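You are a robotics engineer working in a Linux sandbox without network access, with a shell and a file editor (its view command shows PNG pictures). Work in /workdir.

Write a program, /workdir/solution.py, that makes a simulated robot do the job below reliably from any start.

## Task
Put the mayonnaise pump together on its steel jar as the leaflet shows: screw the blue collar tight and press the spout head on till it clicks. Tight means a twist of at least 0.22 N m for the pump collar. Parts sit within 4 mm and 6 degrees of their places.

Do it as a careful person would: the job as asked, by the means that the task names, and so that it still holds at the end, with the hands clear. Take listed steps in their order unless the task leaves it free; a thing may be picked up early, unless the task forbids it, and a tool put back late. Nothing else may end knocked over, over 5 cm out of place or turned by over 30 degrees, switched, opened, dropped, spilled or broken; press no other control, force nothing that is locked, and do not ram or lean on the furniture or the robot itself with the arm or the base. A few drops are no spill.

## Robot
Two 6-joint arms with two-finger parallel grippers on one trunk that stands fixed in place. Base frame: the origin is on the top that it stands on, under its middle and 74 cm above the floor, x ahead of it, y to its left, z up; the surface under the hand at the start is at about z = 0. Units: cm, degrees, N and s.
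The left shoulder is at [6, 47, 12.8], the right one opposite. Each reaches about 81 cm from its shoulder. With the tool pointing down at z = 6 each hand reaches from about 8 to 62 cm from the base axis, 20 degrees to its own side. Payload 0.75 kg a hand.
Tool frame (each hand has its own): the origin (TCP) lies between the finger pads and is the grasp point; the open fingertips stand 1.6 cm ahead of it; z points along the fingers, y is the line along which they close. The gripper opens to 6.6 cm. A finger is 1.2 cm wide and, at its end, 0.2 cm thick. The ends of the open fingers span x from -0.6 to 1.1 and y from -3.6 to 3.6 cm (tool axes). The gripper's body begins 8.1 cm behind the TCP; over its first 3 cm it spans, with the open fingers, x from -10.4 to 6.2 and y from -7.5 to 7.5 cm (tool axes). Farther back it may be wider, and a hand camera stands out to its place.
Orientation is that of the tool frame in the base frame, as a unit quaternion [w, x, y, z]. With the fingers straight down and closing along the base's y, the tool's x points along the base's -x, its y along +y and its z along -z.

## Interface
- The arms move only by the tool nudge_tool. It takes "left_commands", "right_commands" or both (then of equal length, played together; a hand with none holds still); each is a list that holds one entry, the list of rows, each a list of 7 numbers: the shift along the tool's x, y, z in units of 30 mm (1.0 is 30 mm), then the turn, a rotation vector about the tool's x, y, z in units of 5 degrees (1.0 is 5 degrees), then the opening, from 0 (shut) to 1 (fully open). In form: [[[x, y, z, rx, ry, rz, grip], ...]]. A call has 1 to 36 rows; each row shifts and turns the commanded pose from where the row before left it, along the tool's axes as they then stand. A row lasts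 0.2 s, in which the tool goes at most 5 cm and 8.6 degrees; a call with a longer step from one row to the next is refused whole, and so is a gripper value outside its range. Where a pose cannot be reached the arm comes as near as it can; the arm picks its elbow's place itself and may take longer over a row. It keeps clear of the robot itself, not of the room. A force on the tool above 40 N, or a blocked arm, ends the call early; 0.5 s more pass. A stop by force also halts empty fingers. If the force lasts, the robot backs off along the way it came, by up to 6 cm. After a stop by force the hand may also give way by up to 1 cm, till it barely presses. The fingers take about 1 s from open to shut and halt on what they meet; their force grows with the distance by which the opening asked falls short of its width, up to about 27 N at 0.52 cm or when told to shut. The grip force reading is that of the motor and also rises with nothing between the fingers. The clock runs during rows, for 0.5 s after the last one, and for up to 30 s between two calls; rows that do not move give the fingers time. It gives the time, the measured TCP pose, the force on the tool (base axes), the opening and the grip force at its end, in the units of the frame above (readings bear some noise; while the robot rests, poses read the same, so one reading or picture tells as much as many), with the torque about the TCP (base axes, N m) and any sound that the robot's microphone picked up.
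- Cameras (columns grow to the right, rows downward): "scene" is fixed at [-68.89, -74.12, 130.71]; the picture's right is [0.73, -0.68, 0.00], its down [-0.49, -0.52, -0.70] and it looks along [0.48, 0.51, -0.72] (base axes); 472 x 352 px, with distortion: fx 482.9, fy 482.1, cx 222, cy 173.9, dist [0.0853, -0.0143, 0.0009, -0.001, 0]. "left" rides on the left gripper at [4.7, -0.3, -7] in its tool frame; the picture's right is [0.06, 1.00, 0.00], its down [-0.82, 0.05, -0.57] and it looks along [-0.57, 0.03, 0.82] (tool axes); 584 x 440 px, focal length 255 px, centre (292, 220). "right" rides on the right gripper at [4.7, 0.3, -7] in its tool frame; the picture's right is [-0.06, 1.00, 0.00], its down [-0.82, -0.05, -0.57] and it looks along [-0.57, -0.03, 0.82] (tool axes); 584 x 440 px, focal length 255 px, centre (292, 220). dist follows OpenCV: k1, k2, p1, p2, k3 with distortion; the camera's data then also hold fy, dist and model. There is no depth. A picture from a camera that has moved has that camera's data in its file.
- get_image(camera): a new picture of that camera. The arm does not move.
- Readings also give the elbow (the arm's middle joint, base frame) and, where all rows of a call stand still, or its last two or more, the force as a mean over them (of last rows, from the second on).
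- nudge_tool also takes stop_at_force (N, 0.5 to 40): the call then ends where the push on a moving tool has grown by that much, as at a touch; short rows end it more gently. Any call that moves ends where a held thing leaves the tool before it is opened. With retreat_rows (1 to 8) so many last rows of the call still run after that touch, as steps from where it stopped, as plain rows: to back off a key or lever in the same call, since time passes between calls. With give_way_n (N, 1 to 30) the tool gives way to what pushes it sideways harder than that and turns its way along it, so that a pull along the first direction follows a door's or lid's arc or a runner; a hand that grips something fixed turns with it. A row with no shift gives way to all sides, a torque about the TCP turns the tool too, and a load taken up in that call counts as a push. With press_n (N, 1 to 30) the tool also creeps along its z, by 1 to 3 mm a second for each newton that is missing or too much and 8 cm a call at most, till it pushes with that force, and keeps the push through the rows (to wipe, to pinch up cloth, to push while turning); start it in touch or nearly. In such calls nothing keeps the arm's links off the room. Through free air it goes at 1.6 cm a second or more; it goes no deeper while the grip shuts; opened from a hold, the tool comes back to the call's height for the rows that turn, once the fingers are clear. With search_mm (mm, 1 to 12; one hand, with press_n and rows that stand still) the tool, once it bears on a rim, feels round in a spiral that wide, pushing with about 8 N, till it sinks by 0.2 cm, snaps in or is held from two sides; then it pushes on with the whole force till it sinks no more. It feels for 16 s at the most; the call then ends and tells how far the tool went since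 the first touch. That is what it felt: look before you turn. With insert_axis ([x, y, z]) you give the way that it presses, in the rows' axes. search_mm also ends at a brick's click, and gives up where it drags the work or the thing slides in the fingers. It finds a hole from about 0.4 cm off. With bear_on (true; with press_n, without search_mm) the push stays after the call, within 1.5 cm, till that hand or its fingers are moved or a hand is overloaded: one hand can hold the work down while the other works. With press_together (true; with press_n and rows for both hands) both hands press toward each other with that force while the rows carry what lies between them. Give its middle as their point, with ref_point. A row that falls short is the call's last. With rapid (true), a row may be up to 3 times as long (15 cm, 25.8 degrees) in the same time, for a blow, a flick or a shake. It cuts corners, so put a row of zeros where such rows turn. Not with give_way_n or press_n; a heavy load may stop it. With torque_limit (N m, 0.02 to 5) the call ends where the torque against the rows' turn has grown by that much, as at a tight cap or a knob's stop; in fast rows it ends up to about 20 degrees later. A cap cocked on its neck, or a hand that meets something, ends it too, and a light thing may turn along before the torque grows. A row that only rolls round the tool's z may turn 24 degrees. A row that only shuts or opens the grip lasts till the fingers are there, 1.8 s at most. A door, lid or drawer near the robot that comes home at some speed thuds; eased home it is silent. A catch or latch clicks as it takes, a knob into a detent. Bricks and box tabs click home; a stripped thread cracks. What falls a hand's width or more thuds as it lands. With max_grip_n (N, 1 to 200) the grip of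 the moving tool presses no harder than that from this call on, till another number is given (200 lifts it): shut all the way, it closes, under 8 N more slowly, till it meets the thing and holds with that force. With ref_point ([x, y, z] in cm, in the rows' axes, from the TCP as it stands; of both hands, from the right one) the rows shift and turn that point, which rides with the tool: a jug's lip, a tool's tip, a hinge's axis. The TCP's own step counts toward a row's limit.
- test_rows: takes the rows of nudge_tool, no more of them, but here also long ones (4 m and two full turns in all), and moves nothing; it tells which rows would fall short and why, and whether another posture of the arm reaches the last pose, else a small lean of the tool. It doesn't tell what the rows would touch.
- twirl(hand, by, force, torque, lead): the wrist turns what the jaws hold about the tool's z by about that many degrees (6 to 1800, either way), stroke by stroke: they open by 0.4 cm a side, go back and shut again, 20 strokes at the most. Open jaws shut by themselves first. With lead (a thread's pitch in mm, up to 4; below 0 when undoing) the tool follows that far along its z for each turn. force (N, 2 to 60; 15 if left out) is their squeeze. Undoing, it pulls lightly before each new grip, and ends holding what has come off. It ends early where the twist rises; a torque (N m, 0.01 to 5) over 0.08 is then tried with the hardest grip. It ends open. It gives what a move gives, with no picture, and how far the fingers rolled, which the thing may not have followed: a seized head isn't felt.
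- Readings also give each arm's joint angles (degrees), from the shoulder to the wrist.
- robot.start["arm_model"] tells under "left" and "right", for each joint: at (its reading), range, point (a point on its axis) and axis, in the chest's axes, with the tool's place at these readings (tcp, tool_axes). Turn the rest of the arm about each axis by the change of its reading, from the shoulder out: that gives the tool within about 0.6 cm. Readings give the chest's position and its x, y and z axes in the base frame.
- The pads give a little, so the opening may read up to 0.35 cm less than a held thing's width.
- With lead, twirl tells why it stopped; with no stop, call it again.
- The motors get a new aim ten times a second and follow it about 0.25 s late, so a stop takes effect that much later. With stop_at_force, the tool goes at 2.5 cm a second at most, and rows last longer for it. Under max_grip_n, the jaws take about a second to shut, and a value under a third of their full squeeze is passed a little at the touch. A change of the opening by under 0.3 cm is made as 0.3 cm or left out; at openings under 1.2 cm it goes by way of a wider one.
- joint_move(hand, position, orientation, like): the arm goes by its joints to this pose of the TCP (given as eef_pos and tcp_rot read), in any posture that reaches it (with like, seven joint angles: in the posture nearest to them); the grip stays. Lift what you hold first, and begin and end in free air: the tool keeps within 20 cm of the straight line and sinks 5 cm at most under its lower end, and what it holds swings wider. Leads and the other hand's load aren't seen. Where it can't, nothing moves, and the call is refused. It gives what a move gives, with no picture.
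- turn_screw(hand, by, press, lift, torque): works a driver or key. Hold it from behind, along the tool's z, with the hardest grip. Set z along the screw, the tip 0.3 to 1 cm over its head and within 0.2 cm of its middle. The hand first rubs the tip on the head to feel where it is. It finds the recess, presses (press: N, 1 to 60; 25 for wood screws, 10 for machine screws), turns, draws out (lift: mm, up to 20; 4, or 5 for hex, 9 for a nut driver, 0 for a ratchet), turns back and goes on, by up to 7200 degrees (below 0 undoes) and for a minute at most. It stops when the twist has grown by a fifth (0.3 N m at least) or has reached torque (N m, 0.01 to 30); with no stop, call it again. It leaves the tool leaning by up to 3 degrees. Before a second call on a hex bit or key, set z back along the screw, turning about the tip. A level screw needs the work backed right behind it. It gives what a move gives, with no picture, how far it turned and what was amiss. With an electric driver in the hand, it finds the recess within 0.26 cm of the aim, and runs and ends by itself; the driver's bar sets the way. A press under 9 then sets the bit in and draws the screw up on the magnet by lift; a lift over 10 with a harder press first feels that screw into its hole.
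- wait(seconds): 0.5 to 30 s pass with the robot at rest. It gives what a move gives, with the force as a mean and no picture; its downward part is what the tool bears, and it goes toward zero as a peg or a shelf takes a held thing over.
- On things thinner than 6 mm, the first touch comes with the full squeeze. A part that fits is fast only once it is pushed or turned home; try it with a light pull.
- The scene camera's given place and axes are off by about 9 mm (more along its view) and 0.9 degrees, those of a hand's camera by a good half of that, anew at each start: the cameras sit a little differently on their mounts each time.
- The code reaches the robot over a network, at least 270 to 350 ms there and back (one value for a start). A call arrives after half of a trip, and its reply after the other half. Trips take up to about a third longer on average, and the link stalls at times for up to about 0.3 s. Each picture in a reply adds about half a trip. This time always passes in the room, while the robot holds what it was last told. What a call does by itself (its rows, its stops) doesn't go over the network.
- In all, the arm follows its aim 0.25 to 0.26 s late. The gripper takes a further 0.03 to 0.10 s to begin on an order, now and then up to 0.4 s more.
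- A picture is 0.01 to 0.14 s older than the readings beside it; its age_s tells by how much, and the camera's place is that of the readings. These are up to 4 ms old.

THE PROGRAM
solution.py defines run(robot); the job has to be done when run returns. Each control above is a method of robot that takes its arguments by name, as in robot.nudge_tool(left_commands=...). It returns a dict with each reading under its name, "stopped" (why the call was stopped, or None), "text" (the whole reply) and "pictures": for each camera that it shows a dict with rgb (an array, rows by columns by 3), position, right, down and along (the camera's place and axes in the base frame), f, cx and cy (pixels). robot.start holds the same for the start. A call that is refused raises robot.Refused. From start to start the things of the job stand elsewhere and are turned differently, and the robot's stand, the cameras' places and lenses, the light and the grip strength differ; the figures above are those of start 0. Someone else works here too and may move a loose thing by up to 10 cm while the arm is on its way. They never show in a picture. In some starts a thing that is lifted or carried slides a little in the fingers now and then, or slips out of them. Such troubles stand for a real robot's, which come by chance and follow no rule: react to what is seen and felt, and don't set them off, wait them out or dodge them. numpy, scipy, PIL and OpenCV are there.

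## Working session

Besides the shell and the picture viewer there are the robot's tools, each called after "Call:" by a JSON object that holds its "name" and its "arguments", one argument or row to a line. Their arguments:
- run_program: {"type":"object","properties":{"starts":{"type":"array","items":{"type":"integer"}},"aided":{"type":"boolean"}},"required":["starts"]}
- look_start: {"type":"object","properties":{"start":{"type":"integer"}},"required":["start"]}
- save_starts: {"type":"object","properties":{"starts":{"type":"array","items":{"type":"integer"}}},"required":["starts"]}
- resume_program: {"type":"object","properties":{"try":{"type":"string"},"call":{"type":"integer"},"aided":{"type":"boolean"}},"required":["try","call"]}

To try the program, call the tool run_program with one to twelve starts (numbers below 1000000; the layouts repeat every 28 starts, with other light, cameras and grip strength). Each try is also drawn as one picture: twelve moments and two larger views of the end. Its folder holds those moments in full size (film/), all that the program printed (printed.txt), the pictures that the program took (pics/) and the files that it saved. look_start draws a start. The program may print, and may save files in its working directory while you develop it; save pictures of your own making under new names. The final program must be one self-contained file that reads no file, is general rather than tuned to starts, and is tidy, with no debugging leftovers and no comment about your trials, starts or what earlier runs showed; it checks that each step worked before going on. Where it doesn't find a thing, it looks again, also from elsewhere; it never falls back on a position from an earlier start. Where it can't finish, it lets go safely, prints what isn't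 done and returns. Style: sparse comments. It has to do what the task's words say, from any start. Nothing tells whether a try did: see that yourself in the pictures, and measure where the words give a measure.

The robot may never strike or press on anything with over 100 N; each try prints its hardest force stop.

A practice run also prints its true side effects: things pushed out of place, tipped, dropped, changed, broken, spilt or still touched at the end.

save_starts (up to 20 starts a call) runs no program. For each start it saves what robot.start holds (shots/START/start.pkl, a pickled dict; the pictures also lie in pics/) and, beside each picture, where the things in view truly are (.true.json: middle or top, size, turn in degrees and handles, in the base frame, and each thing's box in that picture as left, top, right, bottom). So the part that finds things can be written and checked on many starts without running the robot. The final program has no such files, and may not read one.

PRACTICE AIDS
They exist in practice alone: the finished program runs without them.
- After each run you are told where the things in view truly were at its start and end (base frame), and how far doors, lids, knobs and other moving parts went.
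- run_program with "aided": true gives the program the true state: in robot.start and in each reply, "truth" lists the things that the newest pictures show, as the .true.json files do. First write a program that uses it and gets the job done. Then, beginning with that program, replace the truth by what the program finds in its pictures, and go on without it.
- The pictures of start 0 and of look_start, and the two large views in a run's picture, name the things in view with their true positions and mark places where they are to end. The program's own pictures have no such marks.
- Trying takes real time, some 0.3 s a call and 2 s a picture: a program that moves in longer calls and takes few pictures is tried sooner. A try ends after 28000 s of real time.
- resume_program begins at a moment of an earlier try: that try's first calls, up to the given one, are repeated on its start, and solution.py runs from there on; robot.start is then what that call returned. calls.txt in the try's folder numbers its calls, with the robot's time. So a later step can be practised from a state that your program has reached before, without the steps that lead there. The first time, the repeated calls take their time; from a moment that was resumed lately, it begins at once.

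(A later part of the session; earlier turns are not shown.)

View /workdir/tmp/m.png

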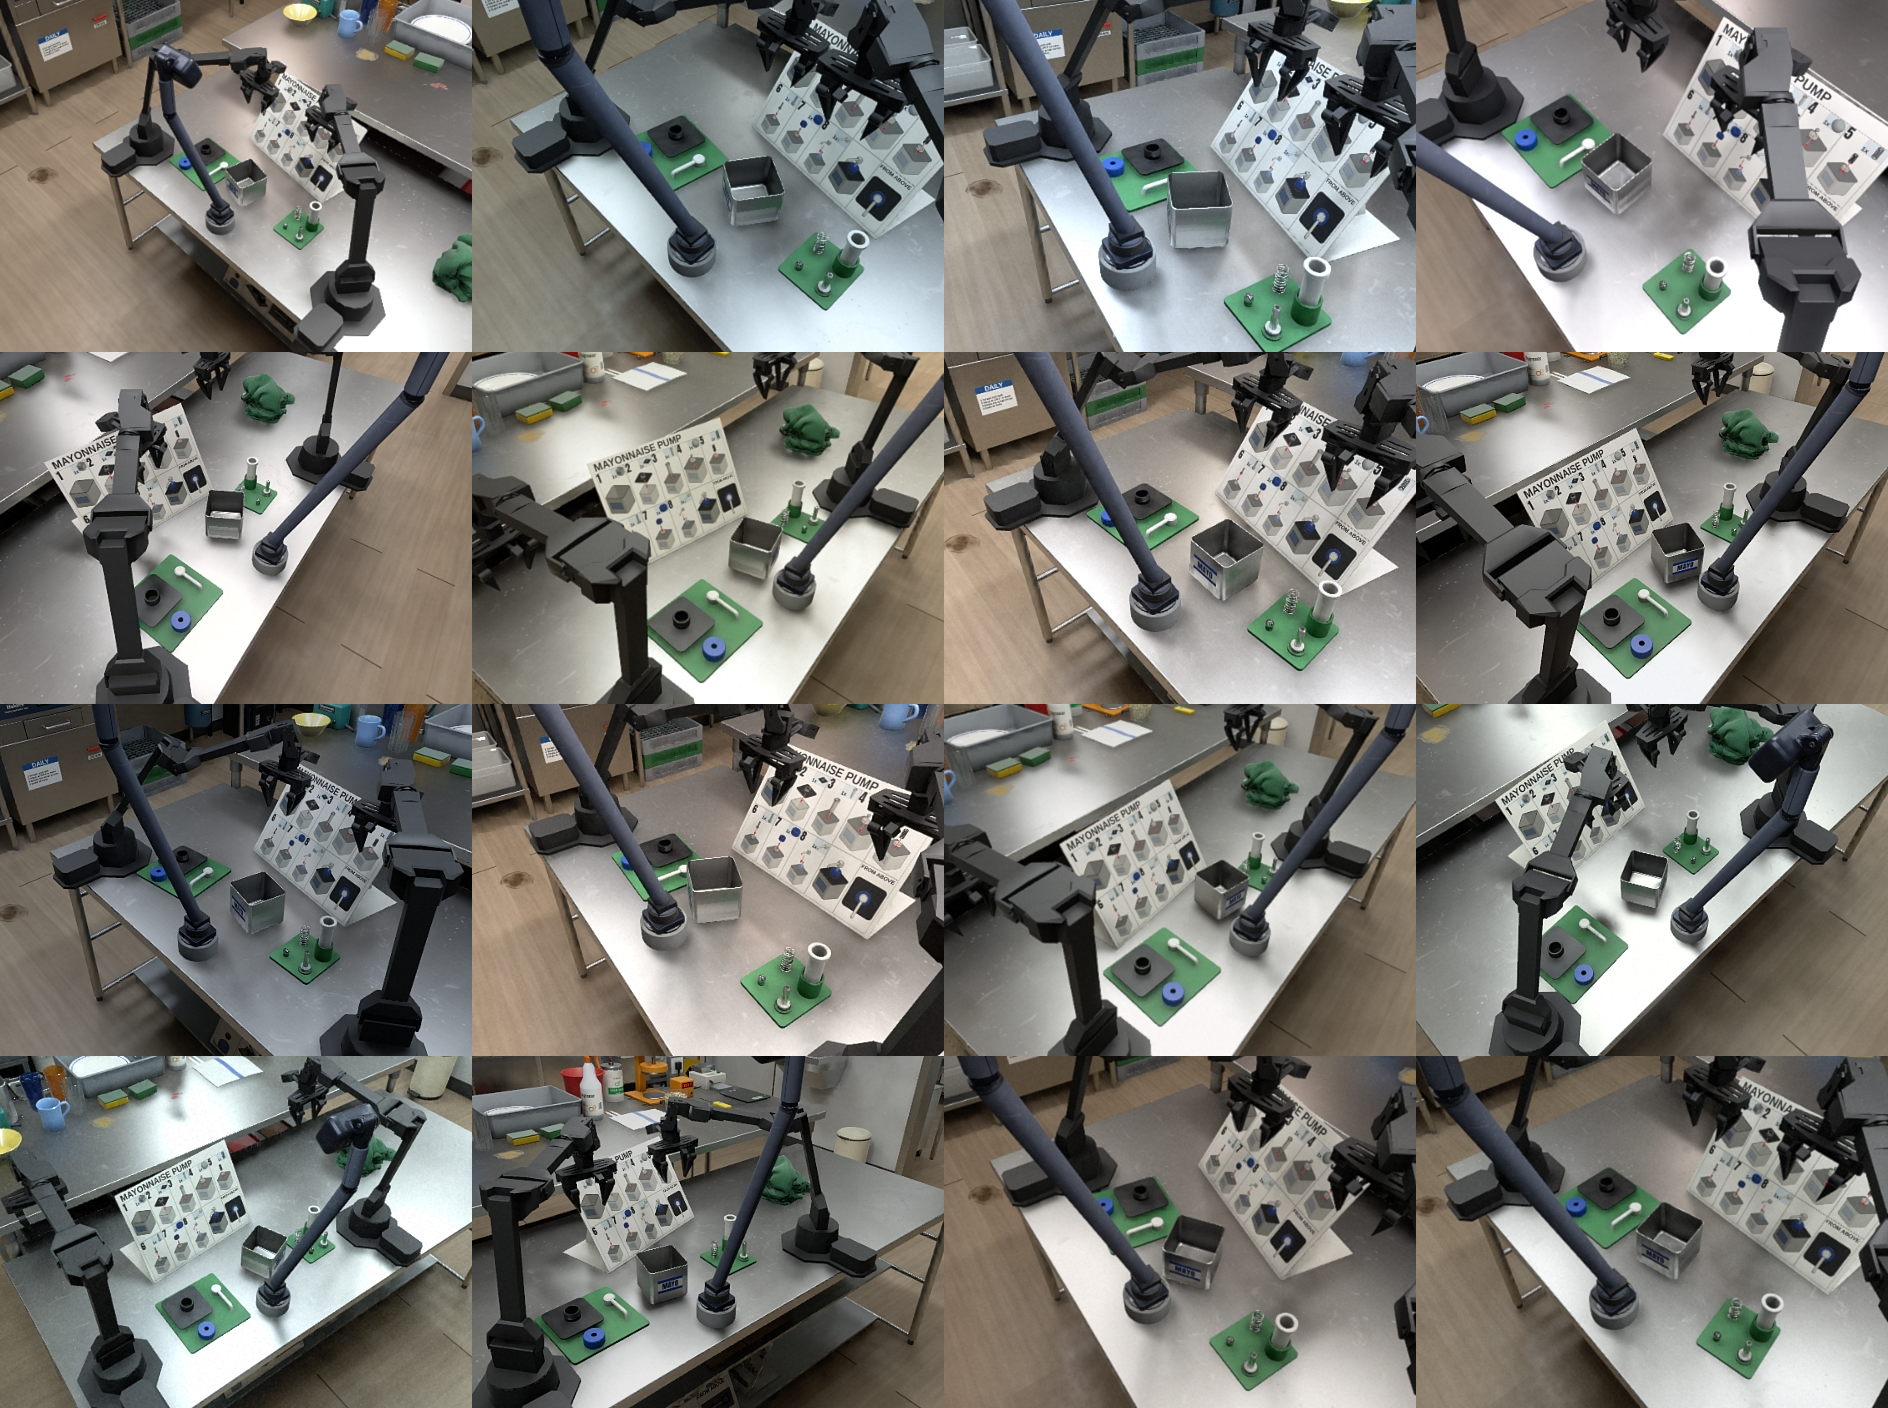

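```bash
cd /workdir; cat > lay.py <<'E'
import json,pickle,numpy as np
names=['pump jar','pump lid','pump collar','spout head','draining board','draining stand','pump barrel','valve ball','pump spring','pump plunger','mayonnaise pump leaflet']
for s in range(28):
    T={}
    for c in ['scene','left','right']:
        d=json.load(open(f'shots/{s}/pics/000_{c}.true.json'))
        for t in d['things']:
            if t['name'] not in names: print('   other',t)
            if 'size' not in t: print('  nosize',t);continue
            T[t['name']]=t
    st=pickle.load(open(f'shots/{s}/start.pkl','rb'))
    print(s,'L',st['left_eef_pos'],'R',st['right_eef_pos'],'|',' '.join(f"{n.split()[-1]}:{T[n]['centre'][0]},{T[n]['centre'][1]},{T[n]['yaw']:.0f}" for n in names if n in T))
E
python3 lay.py
```

```text
0 L [32.18, 14.53, 24.39] R [32.72, -13.04, 24.35] | jar:16.1,3.6,-104 lid:19.3,27.8,-93 collar:9.4,28.4,-93 head:15.4,17.5,-93 board:16.1,24.5,-93 stand:17.0,-20.0,-90 barrel:20.0,-23.0,-90 spring:20.0,-17.0,-90 plunger:13.5,-23.0,-90 leaflet:43.8,0.6,-99
1 L [34.25, 8.78, 24.31] R [26.44, -11.55, 29.23] | jar:18.3,0.7,-123 lid:19.8,27.8,-99 collar:10.0,29.4,-99 head:14.9,18.0,-99 board:16.3,24.8,-99 stand:17.0,-20.0,-90 barrel:20.0,-23.0,-90 ball:13.5,-17.0,-90 spring:20.0,-17.0,-90 plunger:13.5,-23.0,-90 leaflet:43.9,-4.3,-99
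2 L [34.49, 7.42, 24.27] R [30.73, -17.36, 24.4] | jar:16.1,2.6,-115 lid:19.6,27.3,-91 collar:9.6,27.4,-91 head:16.1,16.9,-91 board:16.5,23.8,-91 stand:17.0,-20.0,-90 barrel:20.0,-23.0,-90 ball:13.5,-17.0,-90 spring:20.0,-17.0,-90 plunger:13.5,-23.0,-90 leaflet:41.7,3.9,-97
3 L [31.23, 16.53, 24.45] R [33.46, -10.82, 24.34] | jar:19.0,6.8,-83 lid:19.3,29.8,-87 collar:9.3,29.4,-87 head:16.4,19.2,-87 board:16.5,26.2,-87 stand:15.4,-20.3,-89 barrel:18.5,-23.2,-89 ball:11.9,-17.3,-89 spring:18.4,-17.2,-89 plunger:12.0,-23.3,-89 leaflet:46.4,-8.6,-88
   other {'name': 'green t-shirt', 'centre': [39.2, -67.8, 4.4], 'corners': [[47.6, -77.9, 0.2], [45.5, -60.2, 6.1], [30.1, -60.6, 0.3], [32.8, -82.5, 0.7]], 'top_z': 14.4, 'own_corners': [[29.7, -68.7, 0.5], [40.2, -65.8, 0.2], [31.1, -80.7, 1.2], [32.2, -61.8, 0.1]], 'lies_open': 0.12, 'neck': [50.3, -71.0, 0.5], 'box': [241, 20, 296, 71]}
  nosize {'name': 'green t-shirt', 'centre': [39.2, -67.8, 4.4], 'corners': [[47.6, -77.9, 0.2], [45.5, -60.2, 6.1], [30.1, -60.6, 0.3], [32.8, -82.5, 0.7]], 'top_z': 14.4, 'own_corners': [[29.7, -68.7, 0.5], [40.2, -65.8, 0.2], [31.1, -80.7, 1.2], [32.2, -61.8, 0.1]], 'lies_open': 0.12, 'neck': [50.3, -71.0, 0.5], 'box': [241, 20, 296, 71]}
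   other {'name': 'green t-shirt', 'centre': [39.2, -67.8, 4.4], 'corners': [[47.6, -77.9, 0.2], [45.5, -60.2, 6.1], [30.1, -60.6, 0.3], [32.8, -82.5, 0.7]], 'top_z': 14.4, 'own_corners': [[29.7, -68.7, 0.5], [40.2, -65.8, 0.2], [31.1, -80.7, 1.2], [32.2, -61.8, 0.1]], 'lies_open': 0.12, 'neck': [50.3, -71.0, 0.5]}
  nosize {'name': 'green t-shirt', 'centre': [39.2, -67.8, 4.4], 'corners': [[47.6, -77.9, 0.2], [45.5, -60.2, 6.1], [30.1, -60.6, 0.3], [32.8, -82.5, 0.7]], 'top_z': 14.4, 'own_corners': [[29.7, -68.7, 0.5], [40.2, -65.8, 0.2], [31.1, -80.7, 1.2], [32.2, -61.8, 0.1]], 'lies_open': 0.12, 'neck': [50.3, -71.0, 0.5]}
   other {'name': 'green t-shirt', 'centre': [39.2, -67.8, 4.4], 'corners': [[47.6, -77.9, 0.2], [45.5, -60.2, 6.1], [30.1, -60.6, 0.3], [32.8, -82.5, 0.7]], 'top_z': 14.4, 'own_corners': [[29.7, -68.7, 0.5], [40.2, -65.8, 0.2], [31.1, -80.7, 1.2], [32.2, -61.8, 0.1]], 'lies_open': 0.12, 'neck': [50.3, -71.0, 0.5], 'box': [0, 9, 73, 204]}
  nosize {'name': 'green t-shirt', 'centre': [39.2, -67.8, 4.4], 'corners': [[47.6, -77.9, 0.2], [45.5, -60.2, 6.1], [30.1, -60.6, 0.3], [32.8, -82.5, 0.7]], 'top_z': 14.4, 'own_corners': [[29.7, -68.7, 0.5], [40.2, -65.8, 0.2], [31.1, -80.7, 1.2], [32.2, -61.8, 0.1]], 'lies_open': 0.12, 'neck': [50.3, -71.0, 0.5], 'box': [0, 9, 73, 204]}
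4 L [34.1, 9.06, 24.36] R [41.24, -32.69, 24.48] | jar:17.9,-3.9,-62 lid:19.3,28.7,-95 collar:9.3,29.5,-95 head:15.0,18.5,-95 board:16.0,25.5,-95 stand:17.0,-20.0,-90 barrel:20.0,-23.0,-90 spring:20.0,-17.0,-90 plunger:13.5,-23.0,-90 leaflet:43.8,3.6,-105
5 L [39.45, 46.98, 20.17] R [28.56, -30.65, 35.7] | jar:13.6,-3.4,-78 lid:14.9,25.0,-96 collar:5.0,26.0,-96 head:10.5,14.9,-96 board:11.6,21.8,-96 stand:12.0,-25.0,-90 barrel:15.0,-28.0,-90 ball:8.5,-22.0,-90 spring:15.0,-22.0,-90 plunger:8.5,-28.0,-90 leaflet:40.6,-2.0,-104
6 L [34.36, 7.91, 24.26] R [30.83, -17.11, 24.45] | jar:16.9,-2.1,-93 lid:18.9,28.8,-87 collar:8.9,28.2,-87 head:16.1,18.1,-87 board:16.1,25.1,-87 stand:17.0,-20.2,-87 barrel:20.1,-23.1,-87 ball:13.4,-17.4,-87 spring:19.9,-17.1,-87 plunger:13.6,-23.4,-87 leaflet:42.1,-1.9,-101
7 L [30.04, 47.04, 32.4] R [27.19, -31.89, 35.19] | jar:13.9,-1.1,-120 lid:13.7,24.1,-95 collar:3.8,25.0,-95 head:9.4,14.0,-95 stand:12.0,-25.0,-90 barrel:15.0,-28.0,-90 ball:8.5,-22.0,-90 spring:15.0,-22.0,-90 plunger:8.5,-28.0,-90
8 L [34.78, 6.05, 24.28] R [34.89, -22.98, 24.47] | jar:18.6,-1.8,-104 lid:19.2,30.7,-82 collar:9.3,29.3,-82 head:17.3,19.8,-82 board:16.7,26.8,-82 stand:17.0,-20.0,-90 barrel:20.0,-23.0,-90 ball:13.5,-17.0,-90 spring:20.0,-17.0,-90 plunger:13.5,-23.0,-90 leaflet:45.9,-1.0,-101
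9 L [28.56, 3.67, 24.24] R [30.94, -28.16, 24.56] | jar:13.6,0.8,-115 lid:14.7,24.2,-93 collar:4.7,24.7,-93 head:10.7,13.9,-93 board:11.5,20.8,-93 stand:12.0,-25.0,-90 barrel:15.0,-28.0,-90 ball:8.5,-22.0,-90 spring:15.0,-22.0,-90 plunger:8.5,-28.0,-90 leaflet:42.2,-4.1,-85
10 L [39.45, 47.08, 20.17] R [26.17, -32.71, 36.47] | jar:13.7,-7.4,-102 lid:14.4,24.9,-96 collar:4.4,25.9,-96 head:9.9,14.8,-96 board:11.0,21.7,-96 stand:11.4,-25.2,-89 barrel:14.5,-28.1,-89 ball:7.8,-22.3,-89 spring:14.3,-22.1,-89 plunger:8.0,-28.3,-89
11 L [28.12, 6.35, 26.51] R [29.62, -19.42, 29.96] | jar:17.1,-0.2,-62 lid:18.8,30.5,-85 collar:8.8,29.7,-85 head:16.3,19.7,-85 board:16.1,26.7,-85 stand:17.0,-20.0,-90 barrel:20.0,-23.0,-90 ball:13.5,-17.0,-90 spring:20.0,-17.0,-90 plunger:13.5,-23.0,-90 leaflet:47.3,-1.7,-84
   other {'name': 'green t-shirt', 'centre': [34.2, -72.8, 4.4], 'corners': [[42.6, -82.9, 0.2], [40.5, -65.2, 6.1], [25.1, -65.6, 0.3], [27.7, -87.5, 0.7]], 'top_z': 14.4, 'own_corners': [[24.7, -73.7, 0.5], [35.2, -70.8, 0.2], [26.1, -85.7, 1.2], [27.2, -66.8, 0.1]], 'lies_open': 0.12, 'neck': [45.3, -76.0, 0.5], 'box': [335, 77, 396, 121]}
  nosize {'name': 'green t-shirt', 'centre': [34.2, -72.8, 4.4], 'corners': [[42.6, -82.9, 0.2], [40.5, -65.2, 6.1], [25.1, -65.6, 0.3], [27.7, -87.5, 0.7]], 'top_z': 14.4, 'own_corners': [[24.7, -73.7, 0.5], [35.2, -70.8, 0.2], [26.1, -85.7, 1.2], [27.2, -66.8, 0.1]], 'lies_open': 0.12, 'neck': [45.3, -76.0, 0.5], 'box': [335, 77, 396, 121]}
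   other {'name': 'green t-shirt', 'centre': [34.2, -72.8, 4.4], 'corners': [[42.6, -82.9, 0.2], [40.5, -65.2, 6.1], [25.1, -65.6, 0.3], [27.7, -87.5, 0.7]], 'top_z': 14.4, 'own_corners': [[24.7, -73.7, 0.5], [35.2, -70.8, 0.2], [26.1, -85.7, 1.2], [27.2, -66.8, 0.1]], 'lies_open': 0.12, 'neck': [45.3, -76.0, 0.5]}
  nosize {'name': 'green t-shirt', 'centre': [34.2, -72.8, 4.4], 'corners': [[42.6, -82.9, 0.2], [40.5, -65.2, 6.1], [25.1, -65.6, 0.3], [27.7, -87.5, 0.7]], 'top_z': 14.4, 'own_corners': [[24.7, -73.7, 0.5], [35.2, -70.8, 0.2], [26.1, -85.7, 1.2], [27.2, -66.8, 0.1]], 'lies_open': 0.12, 'neck': [45.3, -76.0, 0.5]}
   other {'name': 'green t-shirt', 'centre': [34.2, -72.8, 4.4], 'corners': [[42.6, -82.9, 0.2], [40.5, -65.2, 6.1], [25.1, -65.6, 0.3], [27.7, -87.5, 0.7]], 'top_z': 14.4, 'own_corners': [[24.7, -73.7, 0.5], [35.2, -70.8, 0.2], [26.1, -85.7, 1.2], [27.2, -66.8, 0.1]], 'lies_open': 0.12, 'neck': [45.3, -76.0, 0.5], 'box': [0, 0, 131, 181]}
  nosize {'name': 'green t-shirt', 'centre': [34.2, -72.8, 4.4], 'corners': [[42.6, -82.9, 0.2], [40.5, -65.2, 6.1], [25.1, -65.6, 0.3], [27.7, -87.5, 0.7]], 'top_z': 14.4, 'own_corners': [[24.7, -73.7, 0.5], [35.2, -70.8, 0.2], [26.1, -85.7, 1.2], [27.2, -66.8, 0.1]], 'lies_open': 0.12, 'neck': [45.3, -76.0, 0.5], 'box': [0, 0, 131, 181]}
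12 L [39.66, 47.02, 29.05] R [35.82, -40.87, 29.78] | jar:14.0,-7.5,-67 lid:12.5,22.2,-89 collar:2.5,22.1,-89 head:9.2,11.6,-89 stand:11.3,-25.3,-87 barrel:14.5,-28.1,-87 spring:14.2,-22.2,-87 plunger:8.0,-28.5,-87
13 L [31.58, 15.9, 24.38] R [33.05, -12.19, 24.37] | jar:17.0,4.5,-103 lid:19.8,29.5,-88 collar:9.8,29.1,-88 head:16.9,18.8,-88 board:16.9,25.8,-88 stand:17.0,-20.0,-90 barrel:20.0,-23.0,-90 spring:20.0,-17.0,-90 plunger:13.5,-23.0,-90 leaflet:47.2,-5.8,-75
14 L [33.58, 10.75, 24.31] R [29.32, -19.83, 28.27] | jar:13.6,2.6,-54 lid:14.6,27.2,-99 collar:4.7,28.8,-99 head:9.7,17.4,-99 board:11.1,24.2,-99 stand:12.0,-20.0,-90 barrel:15.0,-23.0,-90 ball:8.5,-17.0,-90 spring:15.0,-17.0,-90 plunger:8.5,-23.0,-90 leaflet:40.7,7.8,-100
15 L [33.96, 9.6, 24.31] R [32.0, -14.91, 27.17] | jar:17.9,3.1,-75 lid:19.7,28.4,-86 collar:9.7,27.7,-86 head:17.1,17.7,-86 board:16.9,24.7,-86 stand:14.8,-20.8,-78 barrel:18.3,-23.1,-78 ball:10.7,-18.5,-78 spring:17.1,-17.2,-78 plunger:12.0,-24.4,-78 leaflet:45.5,-5.2,-89
16 L [32.74, 13.35, 24.42] R [31.34, -16.2, 24.47] | jar:18.6,3.8,-54 lid:20.0,29.1,-84 collar:10.0,28.0,-84 head:17.7,18.3,-84 board:17.3,25.3,-84 stand:17.0,-20.0,-90 barrel:20.0,-23.0,-90 ball:13.5,-17.0,-90 spring:20.0,-17.0,-90 plunger:13.5,-23.0,-90 leaflet:43.1,2.7,-94
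17 L [30.04, 46.97, 32.35] R [26.26, -32.65, 35.05] | jar:13.0,-0.4,-90 lid:13.9,24.4,-84 collar:4.0,23.4,-84 head:11.6,13.6,-84 stand:12.0,-25.0,-90 barrel:15.0,-28.0,-90 ball:8.5,-22.0,-90 spring:15.0,-22.0,-90 plunger:8.5,-28.0,-90 leaflet:41.2,-0.6,-96
18 L [33.65, 10.81, 24.38] R [33.42, -25.04, 26.71] | jar:16.1,0.7,-81 lid:17.0,27.8,-86 collar:7.0,27.1,-86 head:14.4,17.1,-86 board:14.3,24.1,-86 stand:17.0,-20.0,-90 barrel:20.0,-23.0,-90 ball:13.5,-17.0,-90 spring:20.0,-17.0,-90 plunger:13.5,-23.0,-90 leaflet:39.6,-1.6,-81
19 L [39.63, 47.15, 27.9] R [28.5, -30.64, 28.68] | jar:13.6,-1.3,-80 lid:13.8,23.3,-93 collar:3.8,23.8,-93 head:9.9,13.0,-93 stand:12.0,-25.0,-90 barrel:15.0,-28.0,-90 ball:8.5,-22.0,-90 spring:15.0,-22.0,-90 plunger:8.5,-28.0,-90 leaflet:39.9,-2.4,-109
20 L [39.5, 46.84, 20.22] R [24.44, -34.05, 37.32] | jar:12.6,-5.6,-105 lid:14.7,24.5,-90 collar:4.7,24.5,-90 head:11.4,14.0,-90 board:11.7,21.0,-90 stand:12.0,-25.0,-90 barrel:15.0,-28.0,-90 ball:8.5,-22.0,-90 spring:15.0,-22.0,-90 plunger:8.5,-28.0,-90 leaflet:36.1,-2.2,-89
   other {'name': 'green t-shirt', 'centre': [34.2, -72.8, 4.4], 'corners': [[42.6, -82.9, 0.2], [40.5, -65.2, 6.1], [25.1, -65.6, 0.3], [27.7, -87.5, 0.7]], 'top_z': 14.4, 'own_corners': [[24.7, -73.7, 0.5], [35.2, -70.8, 0.2], [26.1, -85.7, 1.2], [27.2, -66.8, 0.1]], 'lies_open': 0.12, 'neck': [45.3, -76.0, 0.5], 'box': [379, 217, 449, 288]}
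  nosize {'name': 'green t-shirt', 'centre': [34.2, -72.8, 4.4], 'corners': [[42.6, -82.9, 0.2], [40.5, -65.2, 6.1], [25.1, -65.6, 0.3], [27.7, -87.5, 0.7]], 'top_z': 14.4, 'own_corners': [[24.7, -73.7, 0.5], [35.2, -70.8, 0.2], [26.1, -85.7, 1.2], [27.2, -66.8, 0.1]], 'lies_open': 0.12, 'neck': [45.3, -76.0, 0.5], 'box': [379, 217, 449, 288]}
   other {'name': 'green t-shirt', 'centre': [34.2, -72.8, 4.4], 'corners': [[42.6, -82.9, 0.2], [40.5, -65.2, 6.1], [25.1, -65.6, 0.3], [27.7, -87.5, 0.7]], 'top_z': 14.4, 'own_corners': [[24.7, -73.7, 0.5], [35.2, -70.8, 0.2], [26.1, -85.7, 1.2], [27.2, -66.8, 0.1]], 'lies_open': 0.12, 'neck': [45.3, -76.0, 0.5]}
  nosize {'name': 'green t-shirt', 'centre': [34.2, -72.8, 4.4], 'corners': [[42.6, -82.9, 0.2], [40.5, -65.2, 6.1], [25.1, -65.6, 0.3], [27.7, -87.5, 0.7]], 'top_z': 14.4, 'own_corners': [[24.7, -73.7, 0.5], [35.2, -70.8, 0.2], [26.1, -85.7, 1.2], [27.2, -66.8, 0.1]], 'lies_open': 0.12, 'neck': [45.3, -76.0, 0.5]}
   other {'name': 'green t-shirt', 'centre': [34.2, -72.8, 4.4], 'corners': [[42.6, -82.9, 0.2], [40.5, -65.2, 6.1], [25.1, -65.6, 0.3], [27.7, -87.5, 0.7]], 'top_z': 14.4, 'own_corners': [[24.7, -73.7, 0.5], [35.2, -70.8, 0.2], [26.1, -85.7, 1.2], [27.2, -66.8, 0.1]], 'lies_open': 0.12, 'neck': [45.3, -76.0, 0.5], 'box': [0, 0, 203, 168]}
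  nosize {'name': 'green t-shirt', 'centre': [34.2, -72.8, 4.4], 'corners': [[42.6, -82.9, 0.2], [40.5, -65.2, 6.1], [25.1, -65.6, 0.3], [27.7, -87.5, 0.7]], 'top_z': 14.4, 'own_corners': [[24.7, -73.7, 0.5], [35.2, -70.8, 0.2], [26.1, -85.7, 1.2], [27.2, -66.8, 0.1]], 'lies_open': 0.12, 'neck': [45.3, -76.0, 0.5], 'box': [0, 0, 203, 168]}
21 L [30.04, 46.86, 32.06] R [35.29, -47.93, 32.59] | jar:13.9,-8.0,-115 lid:14.0,24.5,-87 collar:4.0,24.0,-87 head:11.2,13.9,-87 barrel:14.1,-28.0,-90 spring:14.1,-22.0,-90 plunger:7.6,-28.1,-90
22 L [33.12, 12.46, 24.36] R [27.16, -9.59, 29.01] | jar:18.8,5.2,-96 lid:18.7,30.1,-77 collar:9.0,27.9,-77 head:17.8,19.1,-77 board:16.6,26.0,-77 stand:15.7,-20.0,-89 barrel:18.7,-23.0,-89 ball:12.2,-17.1,-89 spring:18.7,-17.0,-89 plunger:12.2,-23.1,-89 leaflet:45.3,-5.8,-97
23 L [33.17, 12.07, 24.36] R [31.93, -15.0, 24.44] | jar:16.4,5.4,-96 lid:19.7,27.3,-91 collar:9.7,27.4,-91 head:16.2,16.8,-91 board:16.7,23.8,-91 stand:17.0,-20.0,-90 barrel:20.0,-23.0,-90 ball:13.5,-17.0,-90 spring:20.0,-17.0,-90 plunger:13.5,-23.0,-90 leaflet:42.3,4.7,-92
   other {'name': 'green t-shirt', 'centre': [34.2, -72.8, 4.4], 'corners': [[42.6, -82.9, 0.2], [40.5, -65.2, 6.1], [25.1, -65.6, 0.3], [27.7, -87.5, 0.7]], 'top_z': 14.4, 'own_corners': [[24.7, -73.7, 0.5], [35.2, -70.8, 0.2], [26.1, -85.7, 1.2], [27.2, -66.8, 0.1]], 'lies_open': 0.12, 'neck': [45.3, -76.0, 0.5], 'box': [470, 309, 475, 337]}
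  nosize {'name': 'green t-shirt', 'centre': [34.2, -72.8, 4.4], 'corners': [[42.6, -82.9, 0.2], [40.5, -65.2, 6.1], [25.1, -65.6, 0.3], [27.7, -87.5, 0.7]], 'top_z': 14.4, 'own_corners': [[24.7, -73.7, 0.5], [35.2, -70.8, 0.2], [26.1, -85.7, 1.2], [27.2, -66.8, 0.1]], 'lies_open': 0.12, 'neck': [45.3, -76.0, 0.5], 'box': [470, 309, 475, 337]}
   other {'name': 'green t-shirt', 'centre': [34.2, -72.8, 4.4], 'corners': [[42.6, -82.9, 0.2], [40.5, -65.2, 6.1], [25.1, -65.6, 0.3], [27.7, -87.5, 0.7]], 'top_z': 14.4, 'own_corners': [[24.7, -73.7, 0.5], [35.2, -70.8, 0.2], [26.1, -85.7, 1.2], [27.2, -66.8, 0.1]], 'lies_open': 0.12, 'neck': [45.3, -76.0, 0.5]}
  nosize {'name': 'green t-shirt', 'centre': [34.2, -72.8, 4.4], 'corners': [[42.6, -82.9, 0.2], [40.5, -65.2, 6.1], [25.1, -65.6, 0.3], [27.7, -87.5, 0.7]], 'top_z': 14.4, 'own_corners': [[24.7, -73.7, 0.5], [35.2, -70.8, 0.2], [26.1, -85.7, 1.2], [27.2, -66.8, 0.1]], 'lies_open': 0.12, 'neck': [45.3, -76.0, 0.5]}
   other {'name': 'green t-shirt', 'centre': [34.2, -72.8, 4.4], 'corners': [[42.6, -82.9, 0.2], [40.5, -65.2, 6.1], [25.1, -65.6, 0.3], [27.7, -87.5, 0.7]], 'top_z': 14.4, 'own_corners': [[24.7, -73.7, 0.5], [35.2, -70.8, 0.2], [26.1, -85.7, 1.2], [27.2, -66.8, 0.1]], 'lies_open': 0.12, 'neck': [45.3, -76.0, 0.5], 'box': [0, 95, 153, 255]}
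  nosize {'name': 'green t-shirt', 'centre': [34.2, -72.8, 4.4], 'corners': [[42.6, -82.9, 0.2], [40.5, -65.2, 6.1], [25.1, -65.6, 0.3], [27.7, -87.5, 0.7]], 'top_z': 14.4, 'own_corners': [[24.7, -73.7, 0.5], [35.2, -70.8, 0.2], [26.1, -85.7, 1.2], [27.2, -66.8, 0.1]], 'lies_open': 0.12, 'neck': [45.3, -76.0, 0.5], 'box': [0, 95, 153, 255]}
24 L [39.62, 47.02, 28.12] R [26.83, -37.8, 28.84] | jar:13.5,-3.1,-103 lid:14.4,25.7,-83 collar:4.5,24.5,-83 head:12.3,14.9,-83 stand:12.0,-25.0,-90 barrel:15.0,-28.0,-90 ball:8.5,-22.0,-90 spring:15.0,-22.0,-90 plunger:8.5,-28.0,-90
25 L [34.31, 8.13, 24.28] R [32.11, -26.77, 29.2] | jar:16.6,-2.5,-79 lid:19.0,27.2,-92 collar:9.0,27.5,-92 head:15.2,16.8,-92 board:15.8,23.8,-92 stand:17.0,-20.0,-90 barrel:20.0,-23.0,-90 ball:13.5,-17.0,-90 spring:20.0,-17.0,-90 plunger:13.5,-23.0,-90 leaflet:44.5,9.6,-97
26 L [27.83, 7.59, 26.77] R [30.6, -17.63, 24.44] | jar:18.1,0.0,-77 lid:19.3,27.8,-95 collar:9.4,28.8,-95 head:15.0,17.7,-95 board:16.0,24.6,-95 stand:17.0,-20.0,-90 barrel:20.0,-23.0,-90 ball:13.5,-17.0,-90 spring:20.0,-17.0,-90 plunger:13.5,-23.0,-90 leaflet:40.3,-4.3,-95
   other {'name': 'green t-shirt', 'centre': [34.2, -72.8, 4.4], 'corners': [[42.6, -82.9, 0.2], [40.5, -65.2, 6.1], [25.1, -65.6, 0.3], [27.7, -87.5, 0.7]], 'top_z': 14.4, 'own_corners': [[24.7, -73.7, 0.5], [35.2, -70.8, 0.2], [26.1, -85.7, 1.2], [27.2, -66.8, 0.1]], 'lies_open': 0.12, 'neck': [45.3, -76.0, 0.5]}
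  nosize {'name': 'green t-shirt', 'centre': [34.2, -72.8, 4.4], 'corners': [[42.6, -82.9, 0.2], [40.5, -65.2, 6.1], [25.1, -65.6, 0.3], [27.7, -87.5, 0.7]], 'top_z': 14.4, 'own_corners': [[24.7, -73.7, 0.5], [35.2, -70.8, 0.2], [26.1, -85.7, 1.2], [27.2, -66.8, 0.1]], 'lies_open': 0.12, 'neck': [45.3, -76.0, 0.5]}
   other {'name': 'green t-shirt', 'centre': [34.2, -72.8, 4.4], 'corners': [[42.6, -82.9, 0.2], [40.5, -65.2, 6.1], [25.1, -65.6, 0.3], [27.7, -87.5, 0.7]], 'top_z': 14.4, 'own_corners': [[24.7, -73.7, 0.5], [35.2, -70.8, 0.2], [26.1, -85.7, 1.2], [27.2, -66.8, 0.1]], 'lies_open': 0.12, 'neck': [45.3, -76.0, 0.5]}
  nosize {'name': 'green t-shirt', 'centre': [34.2, -72.8, 4.4], 'corners': [[42.6, -82.9, 0.2], [40.5, -65.2, 6.1], [25.1, -65.6, 0.3], [27.7, -87.5, 0.7]], 'top_z': 14.4, 'own_corners': [[24.7, -73.7, 0.5], [35.2, -70.8, 0.2], [26.1, -85.7, 1.2], [27.2, -66.8, 0.1]], 'lies_open': 0.12, 'neck': [45.3, -76.0, 0.5]}
   other {'name': 'green t-shirt', 'centre': [34.2, -72.8, 4.4], 'corners': [[42.6, -82.9, 0.2], [40.5, -65.2, 6.1], [25.1, -65.6, 0.3], [27.7, -87.5, 0.7]], 'top_z': 14.4, 'own_corners': [[24.7, -73.7, 0.5], [35.2, -70.8, 0.2], [26.1, -85.7, 1.2], [27.2, -66.8, 0.1]], 'lies_open': 0.12, 'neck': [45.3, -76.0, 0.5], 'box': [0, 0, 155, 197]}
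  nosize {'name': 'green t-shirt', 'centre': [34.2, -72.8, 4.4], 'corners': [[42.6, -82.9, 0.2], [40.5, -65.2, 6.1], [25.1, -65.6, 0.3], [27.7, -87.5, 0.7]], 'top_z': 14.4, 'own_corners': [[24.7, -73.7, 0.5], [35.2, -70.8, 0.2], [26.1, -85.7, 1.2], [27.2, -66.8, 0.1]], 'lies_open': 0.12, 'neck': [45.3, -76.0, 0.5], 'box': [0, 0, 155, 197]}
27 L [39.61, 46.96, 27.1] R [36.38, -46.46, 27.93] | jar:14.0,-3.5,-103 lid:14.9,23.8,-88 collar:4.9,23.4,-88 head:11.8,13.2,-88 stand:12.0,-25.0,-90 barrel:15.0,-28.0,-90 ball:8.5,-22.0,-90 spring:15.0,-22.0,-90 plunger:8.5,-28.0,-90
```

```bash
cd /workdir; mkdir -p dev; cat > solution.py <<'E'
import numpy as np, pickle, time
from scipy.spatial.transform import Rotation as Rot
LOG=[]
def quatR(q): return Rot.from_quat([q[1],q[2],q[3],q[0]]).as_matrix()
DOWN=np.diag([-1.,1,-1])
def Rz(a): return Rot.from_euler('z',a,degrees=True).as_matrix()
def Ry(a): return Rot.from_euler('y',a,degrees=True).as_matrix()
def Rx(a): return Rot.from_euler('x',a,degrees=True).as_matrix()
class Arm:
    def __init__(s,robot,name):
        s.robot=robot;s.name=name
        s.p=np.array(robot.start[name+'_eef_pos']);s.R=quatR(robot.start[name+'_tcp_rot']);s.g=1.
    def rows(s,p,R,g=None,step=2.5,hold=2):
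        g=s.g if g is None else g
        p=np.array(p,float)
        rv=Rot.from_matrix(s.R.T@R).as_rotvec()
        n=int(max(1,np.ceil(np.linalg.norm(p-s.p)/step),np.ceil(np.degrees(np.linalg.norm(rv))/7)))
        rows=[];Rk=s.R.copy();dR=Rot.from_rotvec(rv/n).as_matrix()
        for k in range(n):
            rows.append([*(Rk.T@(p-s.p)/n/3),*(np.degrees(rv/n)/5),g]);Rk=Rk@dR
        rows+=[[0,0,0,0,0,0,g]]*hold
        s.p=p;s.R=R;s.g=g
        return [[float(v) for v in r] for r in rows]
    def go(s,p,R,g=None,**kw):
        rows=s.rows(p,R,g)
        for i in range(0,len(rows),36):
            r=s.robot.nudge_tool(**{s.name+'_commands':[rows[i:i+36]]},**kw)
        n=s.name
        print(n,'cmd',np.round(s.p,2),'got',r[n+'_eef_pos'],'rot err',np.round(Rot.from_matrix(quatR(r[n+'_tcp_rot'])@s.R.T).as_rotvec(degrees=True),2),r['stopped'],list(r.get('pictures',{})),r['clock'],r[n+'_ft_force'])
        LOG.append(('go',n,s.p,s.R,r))
        return r
    def pic(s):
        r=s.robot.get_image(camera=s.name);LOG.append(('pic',s.name,s.p,s.R,r));return r
def run(robot):
    print(robot.start.keys(),[a for a in dir(robot) if not a.startswith('_')])
    L=Arm(robot,'left');R=Arm(robot,'right')
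    r=R.go([25,-28,28],DOWN);print(r['text']);print(r.keys())
    r=R.pic();print(r['text']);print(r.keys()); print(r.get('truth'))
    for y in (12,0):
        L.go([28,y,27],Ry(-25)@DOWN);L.pic()
        L.go([28,y,20],Ry(-25)@DOWN);L.pic()
        L.go([30,y,30],Ry(-35)@DOWN);L.pic()
    L.go([20,25,22],DOWN);L.pic()
    L.go([20,25,22],Ry(30)@DOWN);L.pic()
    L.go([16,25,15],Ry(30)@DOWN);L.pic()
    for y in (-14,-5):
        R.go([28,y,27],Ry(-25)@DOWN);R.pic()
        R.go([28,y,20],Ry(-25)@DOWN);R.pic()
        R.go([30,y,30],Ry(-35)@DOWN);R.pic()
    R.go([20,-20,24],DOWN);R.pic()
    R.go([20,-20,24],Ry(30)@DOWN);R.pic()
    R.go([17,-20,18],Ry(30)@DOWN);R.pic()
    R.go([17,2,22],Ry(10)@DOWN);R.pic()
    pickle.dump(LOG,open('log.pkl','wb'))
E
```

```text
(no output)
```

Call:
{"name": "run_program", "arguments": {
  "starts": [0],
  "aided": true
}}

```text
start 0: the program ran to its end; ended at 60 s after 40 calls; force stops 0; side effects: none; picture: runs/004_start0/film.png
truly, at the start (base frame, cm): pump jar middle [16.1, 3.6, 5.2], turned -104.0 degrees; pump lid middle [19.3, 27.8, 2.5], turned -93.0 degrees; pump barrel middle [20.0, -23.0, 6.5], turned -90.0 degrees; pump spring middle [20.0, -17.0, 3.3], turned -90.0 degrees; pump plunger middle [13.5, -23.0, 3.8], turned -90.0 degrees; pump collar middle [9.4, 28.4, 1.9], turned -93.0 degrees; spout head middle [15.4, 17.5, 1.9], turned -93.0 degrees; mayonnaise pump leaflet middle [43.8, 0.6, 13.3], turned -99.0 degrees; draining stand middle [17.0, -20.0, 2.7], turned -90.0 degrees; draining board middle [16.1, 24.5, 0.4], turned -93.0 degrees
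truly, at the end (base frame, cm): pump jar middle [16.1, 3.6, 5.2], turned -104.0 degrees; pump lid middle [19.3, 27.8, 2.5], turned -93.0 degrees; pump barrel middle [20.0, -23.0, 6.5], turned -90.0 degrees; valve ball middle [13.5, -17.0, 2.4], turned -90.0 degrees; pump spring middle [20.0, -17.0, 3.3], turned -90.0 degrees; pump plunger middle [13.5, -23.0, 3.8], turned -90.0 degrees; pump collar middle [9.4, 28.4, 1.9], turned -93.0 degrees; spout head middle [15.4, 17.5, 1.9], turned -93.0 degrees; draining board middle [16.1, 24.5, 0.4], turned -93.0 degrees; mayonnaise pump leaflet middle [43.8, 0.6, 13.3], turned -99.0 degrees; draining stand middle [17.0, -20.0, 2.7], turned -90.0 degrees
[0.8, 2.9]}, {'name': 'mayonnaise pump leaflet', 'centre': [43.8, 0.6, 13.3], 'size': [42.0, 19.3, 26.5], 'yaw': -99.0, 'tilt': 0, 'foot_top_z': [0.0, 26.5]}, {'name': 'draining stand', 'centre': [17.0, -20.0, 2.7], 'size': [12.0, 13.0, 5.3], 'yaw': -90.0, 'tilt': 0, 'foot_top_z': [0.0, 5.3]}, {'name': 'draining board', 'centre': [16.1, 24.5, 0.4], 'size': [21.0, 20.0, 0.8], 'yaw': -93.0, 'tilt': 0, 'foot_top_z': [0.0, 0.8]}]
left cmd [28. 12. 27.] got [28.17, 11.72, 26.72] rot err [ 0.36  0.04 -0.04] None [] 5.2 [5.6, -12.2, 4.7]
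left cmd [28. 12. 20.] got [28.09, 12.0, 19.99] rot err [ 0.14 -0.07 -0.09] None [] 7.6 [4.1, -8.8, 4.2]
left cmd [30. 12. 30.] got [30.03, 12.07, 29.18] rot err [0.44 0.45 0.5 ] None [] 10.5 [-0.7, 3.5, -6.7]
left cmd [28.  0. 27.] got [28.13, 0.15, 26.86] rot err [ 0.12 -0.54  0.5 ] None [] 13.9 [-5.3, 18.5, -9.6]
left cmd [28.  0. 20.] got [28.14, -0.17, 18.94] rot err [ 1.06 -0.18 -0.  ] None [] 16.6 [6.2, -18.5, 4.1]
left cmd [30.  0. 30.] got [29.94, 0.23, 30.08] rot err [0.05 0.09 0.62] None [] 19.4 [-5.4, 20.6, -10.8]
left cmd [20. 25. 22.] got [19.9, 24.76, 22.03] rot err [-0.34 -0.34 -0.11] None [] 23.7 [2.6, -7.5, 3.5]
left cmd [20. 25. 22.] got [19.68, 25.1, 21.99] rot err [-0.03 -0.34 -0.11] None [] 26.6 [-7.7, 5.3, -5.6]
left cmd [16. 25. 15.] got [16.31, 24.85, 15.21] rot err [-0.02 -0.45  0.36] None [] 29.3 [6.5, -6.4, 1.6]
right cmd [ 28. -14.  27.] got [27.81, -14.34, 27.15] rot err [-0.2   0.04 -0.16] None [] 32.4 [-2.4, -9.7, -5.9]
right cmd [ 28. -14.  20.] got [27.93, -14.14, 20.67] rot err [ 0.75 -0.18 -0.19] None [] 34.9 [1.3, 0.4, 3.9]
right cmd [ 30. -14.  30.] got [30.06, -14.08, 29.38] rot err [-0.66  0.45 -0.21] None [] 37.9 [0.0, -2.9, -6.3]
right cmd [28. -5. 27.] got [27.86, -5.22, 27.09] rot err [-0.34 -0.18 -0.07] None [] 40.6 [-3.6, -13.4, -7.7]
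right cmd [28. -5. 20.] got [27.9, -4.92, 19.38] rot err [-0.58  0.04 -0.01] None [] 43.2 [4.3, 11.9, 3.6]
right cmd [30. -5. 30.] got [29.78, -5.15, 30.12] rot err [-0.15 -0.17 -0.29] None [] 46.0 [-3.1, -14.7, -8.4]
right cmd [ 20. -20.  24.] got [19.95, -19.7, 23.9] rot err [ 0.34 -0.23  0.23] None [] 49.5 [3.3, 9.0, 3.7]
right cmd [ 20. -20.  24.] got [19.71, -20.16, 23.99] rot err [ 0.03 -0.2   0.11] None [] 52.6 [-6.8, -6.8, -5.3]
right cmd [ 17. -20.  18.] got [17.19, -19.86, 17.84] rot err [-0.06 -0.2  -0.22] None [] 55.0 [7.4, 6.6, 1.4]
right cmd [17.  2. 22.] got [16.86, 1.69, 21.91] rot err [ 0.02 -0.24  0.23] None [] 58.7 [-4.9, -18.5, -9.1]
```

```bash
cd /workdir/runs/004_start0; ls . pics film; head -c 3500 printed.txt; cat calls.txt | head -10
cat > /workdir/dev/mont.py <<'E'
import sys
from PIL import Image, ImageDraw
import os
def mont(files,out,cols=3,scale=1):
    ims=[Image.open(f).convert('RGB') for f in files]
    w=int(max(i.width for i in ims)*scale);h=int(max(i.height for i in ims)*scale)
    rows=(len(ims)+cols-1)//cols
    W=Image.new('RGB',(w*cols,h*rows))
    for k,(i,f) in enumerate(zip(ims,files)):
        if scale!=1:i=i.resize((int(i.width*scale),int(i.height*scale)),Image.LANCZOS)
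        ImageDraw.Draw(i).text((3,3),os.path.basename(f),fill=(255,255,0))
        W.paste(i,((k%cols)*w,(k//cols)*h))
    W.save(out)
if __name__=='__main__':
    mont(sys.argv[3:],'/workdir/tmp/m.png',int(sys.argv[1]),float(sys.argv[2]))
E
python3 /workdir/dev/mont.py 3 1 $(ls pics/*.png | head -12)
```

```text
.:
calls.txt
film
film.png
log.pkl
pics
printed.txt
solution.py

film:
00_0s.png
01_5s.png
02_11s.png
03_17s.png
04_24s.png
05_29s.png
06_35s.png
07_41s.png
08_46s.png
09_53s.png
10_59s.png
11_60s.png

pics:
000_left.json
000_left.png
000_right.json
000_right.png
000_scene.json
000_scene.png
002_right.json
002_right.png
005_left.json
005_left.png
007_left.json
007_left.png
010_left.json
010_left.png
012_left.json
012_left.png
015_left.json
015_left.png
017_left.json
017_left.png
020_left.json
020_left.png
022_left.json
022_left.png
025_left.json
025_left.png
027_right.json
027_right.png
030_right.json
030_right.png
032_right.json
032_right.png
035_right.json
035_right.png
037_right.json
037_right.png
040_right.json
040_right.png
042_right.json
042_right.png
045_right.json
045_right.png
047_right.json
047_right.png
050_right.json
050_right.png
dict_keys(['stopped', 'text', 'clock', 'left_eef_pos', 'left_tcp_rot', 'left_ft_force', 'left_torque', 'left_opening', 'left_gripper_force', 'left_joint angles', 'left_elbow', 'right_eef_pos', 'right_tcp_rot', 'right_ft_force', 'right_torque', 'right_opening', 'right_gripper_force', 'right_joint angles', 'right_elbow', 'chest position', 'chest axes', 'truth', 'pictures', 'arm_model']) ['Refused', 'start']
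right cmd [ 25. -28.  28.] got [24.96, -27.98, 27.84] rot err [ 0.34 -0.34 -0.11] None [] 2.5 [4.1, 5.7, 4.9]
clock: 2.5
left_eef_pos: [32.26, 14.53, 24.35]
left_tcp_rot: [-0.005, 0.003, 1.0, 0.007]
left_ft_force: [3.5, -3.5, 2.6]
left_mean force: [3.64, -4.42, 3.11]
left_torque: [0.04, 0.1, -0.02]
left_opening: 6.59
left_gripper_force: 0.1
left_joint angles: [51.0, 12.6, 0.0, 70.7, 0.0, 97.8, 50.7]
left_elbow: [13.82, 37.4, 40.81]
right_eef_pos: [24.96, -27.98, 27.84]
right_tcp_rot: [0.003, 0.001, 1.0, 0.003]
right_ft_force: [4.1, 5.7, 4.9]
right_mean force: [4.13, 6.29, 4.52]
right_torque: [0.0, -0.01, -0.09]
right_opening: 6.59
right_gripper_force: 0.1
right_joint angles: [45.0, -16.8, 0.0, 98.0, 0.1, 98.3, 45.1]
right_elbow: [3.89, -49.09, 43.19]
right joints allow a turn about the tool's z of: [130.0, -220.0]
chest position: [-0.02, -0.01, 12.79]
chest axes: [[1.0, 0.0, 0.0], [0.0, 1.0, 0.0], [0.0, 0.0, 1.0]]
dict_keys(['stopped', 'text', 'clock', 'left_eef_pos', 'left_tcp_rot', 'left_ft_force', 'left_mean force', 'left_torque', 'left_opening', 'left_gripper_force', 'left_joint angles', 'left_elbow', 'right_eef_pos', 'right_tcp_rot', 'right_ft_force', 'right_mean force', 'right_torque', 'right_opening', 'right_gripper_force', 'right_joint angles', 'right_elbow', "right joints allow a turn about the tool's z of", 'chest position', 'chest axes', 'truth', 'pictures'])
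taken
dict_keys(['stopped', 'text', 'taken', 'truth', 'pictures'])
[{'name': 'pump jar', 'centre': [16.1, 3.6, 5.2], 'size': [11.0, 11.0, 10.3], 'yaw': -104.0, 'tilt': 0, 'foot_top_z': [0.0, 10.3]}, {'name': 'pump lid', 'centre': [19.3, 27.8, 2.5], 'size': [11.6, 11.6, 3.4], 'yaw': -93.0, 'tilt': 0, 'foot_top_z': [0.8, 4.2]}, {'name': 'pump barrel', 'centre': [20.0, -23.0, 6.5], 'size': [3.8, 3.8, 11.4], 'yaw': -90.0, 'tilt': 0, 'foot_top_z': [0.8, 12.2]}, {'name': 'pump spring', 'centre': [20.0, -17.0, 3.3], 'size': [2.2, 2.2, 5.0], 'yaw': -90.0, 'tilt': 0, 'foot_top_z': [0.8, 5.8]}, {'name': 'pump plunger', 'centre': [13.5, -23.0, 3.8], 'size': [2.3, 2.2, 6.0], 'yaw': -90.0, 'tilt': 0, 'foot_top_z': [0.8, 6.8]}, {'name': 'pump collar', 'centre': [9.4, 28.4, 1.9], 'size': [5.0, 5.0, 2.2], 'yaw': -93.0, 'tilt': 0, 'foot_top_z': [0.8, 3.1]}, {'name': 'spout head', 'centre': [15.4, 17.5, 1.9], 'size': [3.0, 9.7, 2.1], 'yaw': -93.0, 'tilt': 0, 'foot_top_z': [0.8, 2.9]}, {'name': 'mayonnaise pump leaflet', 'centre': [43.8, 0.6, 13.3], 'size': [42.0, 19.3, 26.5], 'yaw': -99.0, 'tilt': 0, 'foot_top_z': [0.0, 26.5]}, {'name': 'draining stand', 'centre': [17.0, -20.0, 2.7], 'size': [12.0, 13.0, 5.3], 'yaw': -90.0, 'tilt': 0, 'foot_top_z': [0.0, 5.3]}, {'name': 'draining board', 'centre': [16.1, 24.5, 0.4], 'size': [21.0, 20.0, 0.8], 'yaw': -93.0, 'tilt': 0, 'foot_top_z': [0.0, 0.8]}]
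left cmd [28. 12. 27.] got [28.17, 11.72, 26.72] rot err [ 0.36  0.04 -0.04] None [] 5.2 [5.6, -12.2, 4.7]
left cmd [28. 12. 20.] got [28.09, 12.0, 19.99] rot err [ 0.14 -0.07 -0.09] None [] 7.6 [4.1, -8.8, 4.2]
left cmd [30. 12. 30.] got [30.03, 12.07, 29.18] rot err [0.44 0.45 0.5 ] None [] 10.5 1 2.5 s nudge_tool
2 2.9 s get_image
3 5.2 s nudge_tool
4 5.5 s get_image
5 7.6 s nudge_tool
6 8.0 s get_image
7 10.5 s nudge_tool
8 11.0 s get_image
9 13.9 s nudge_tool
10 14.5 s get_image
```

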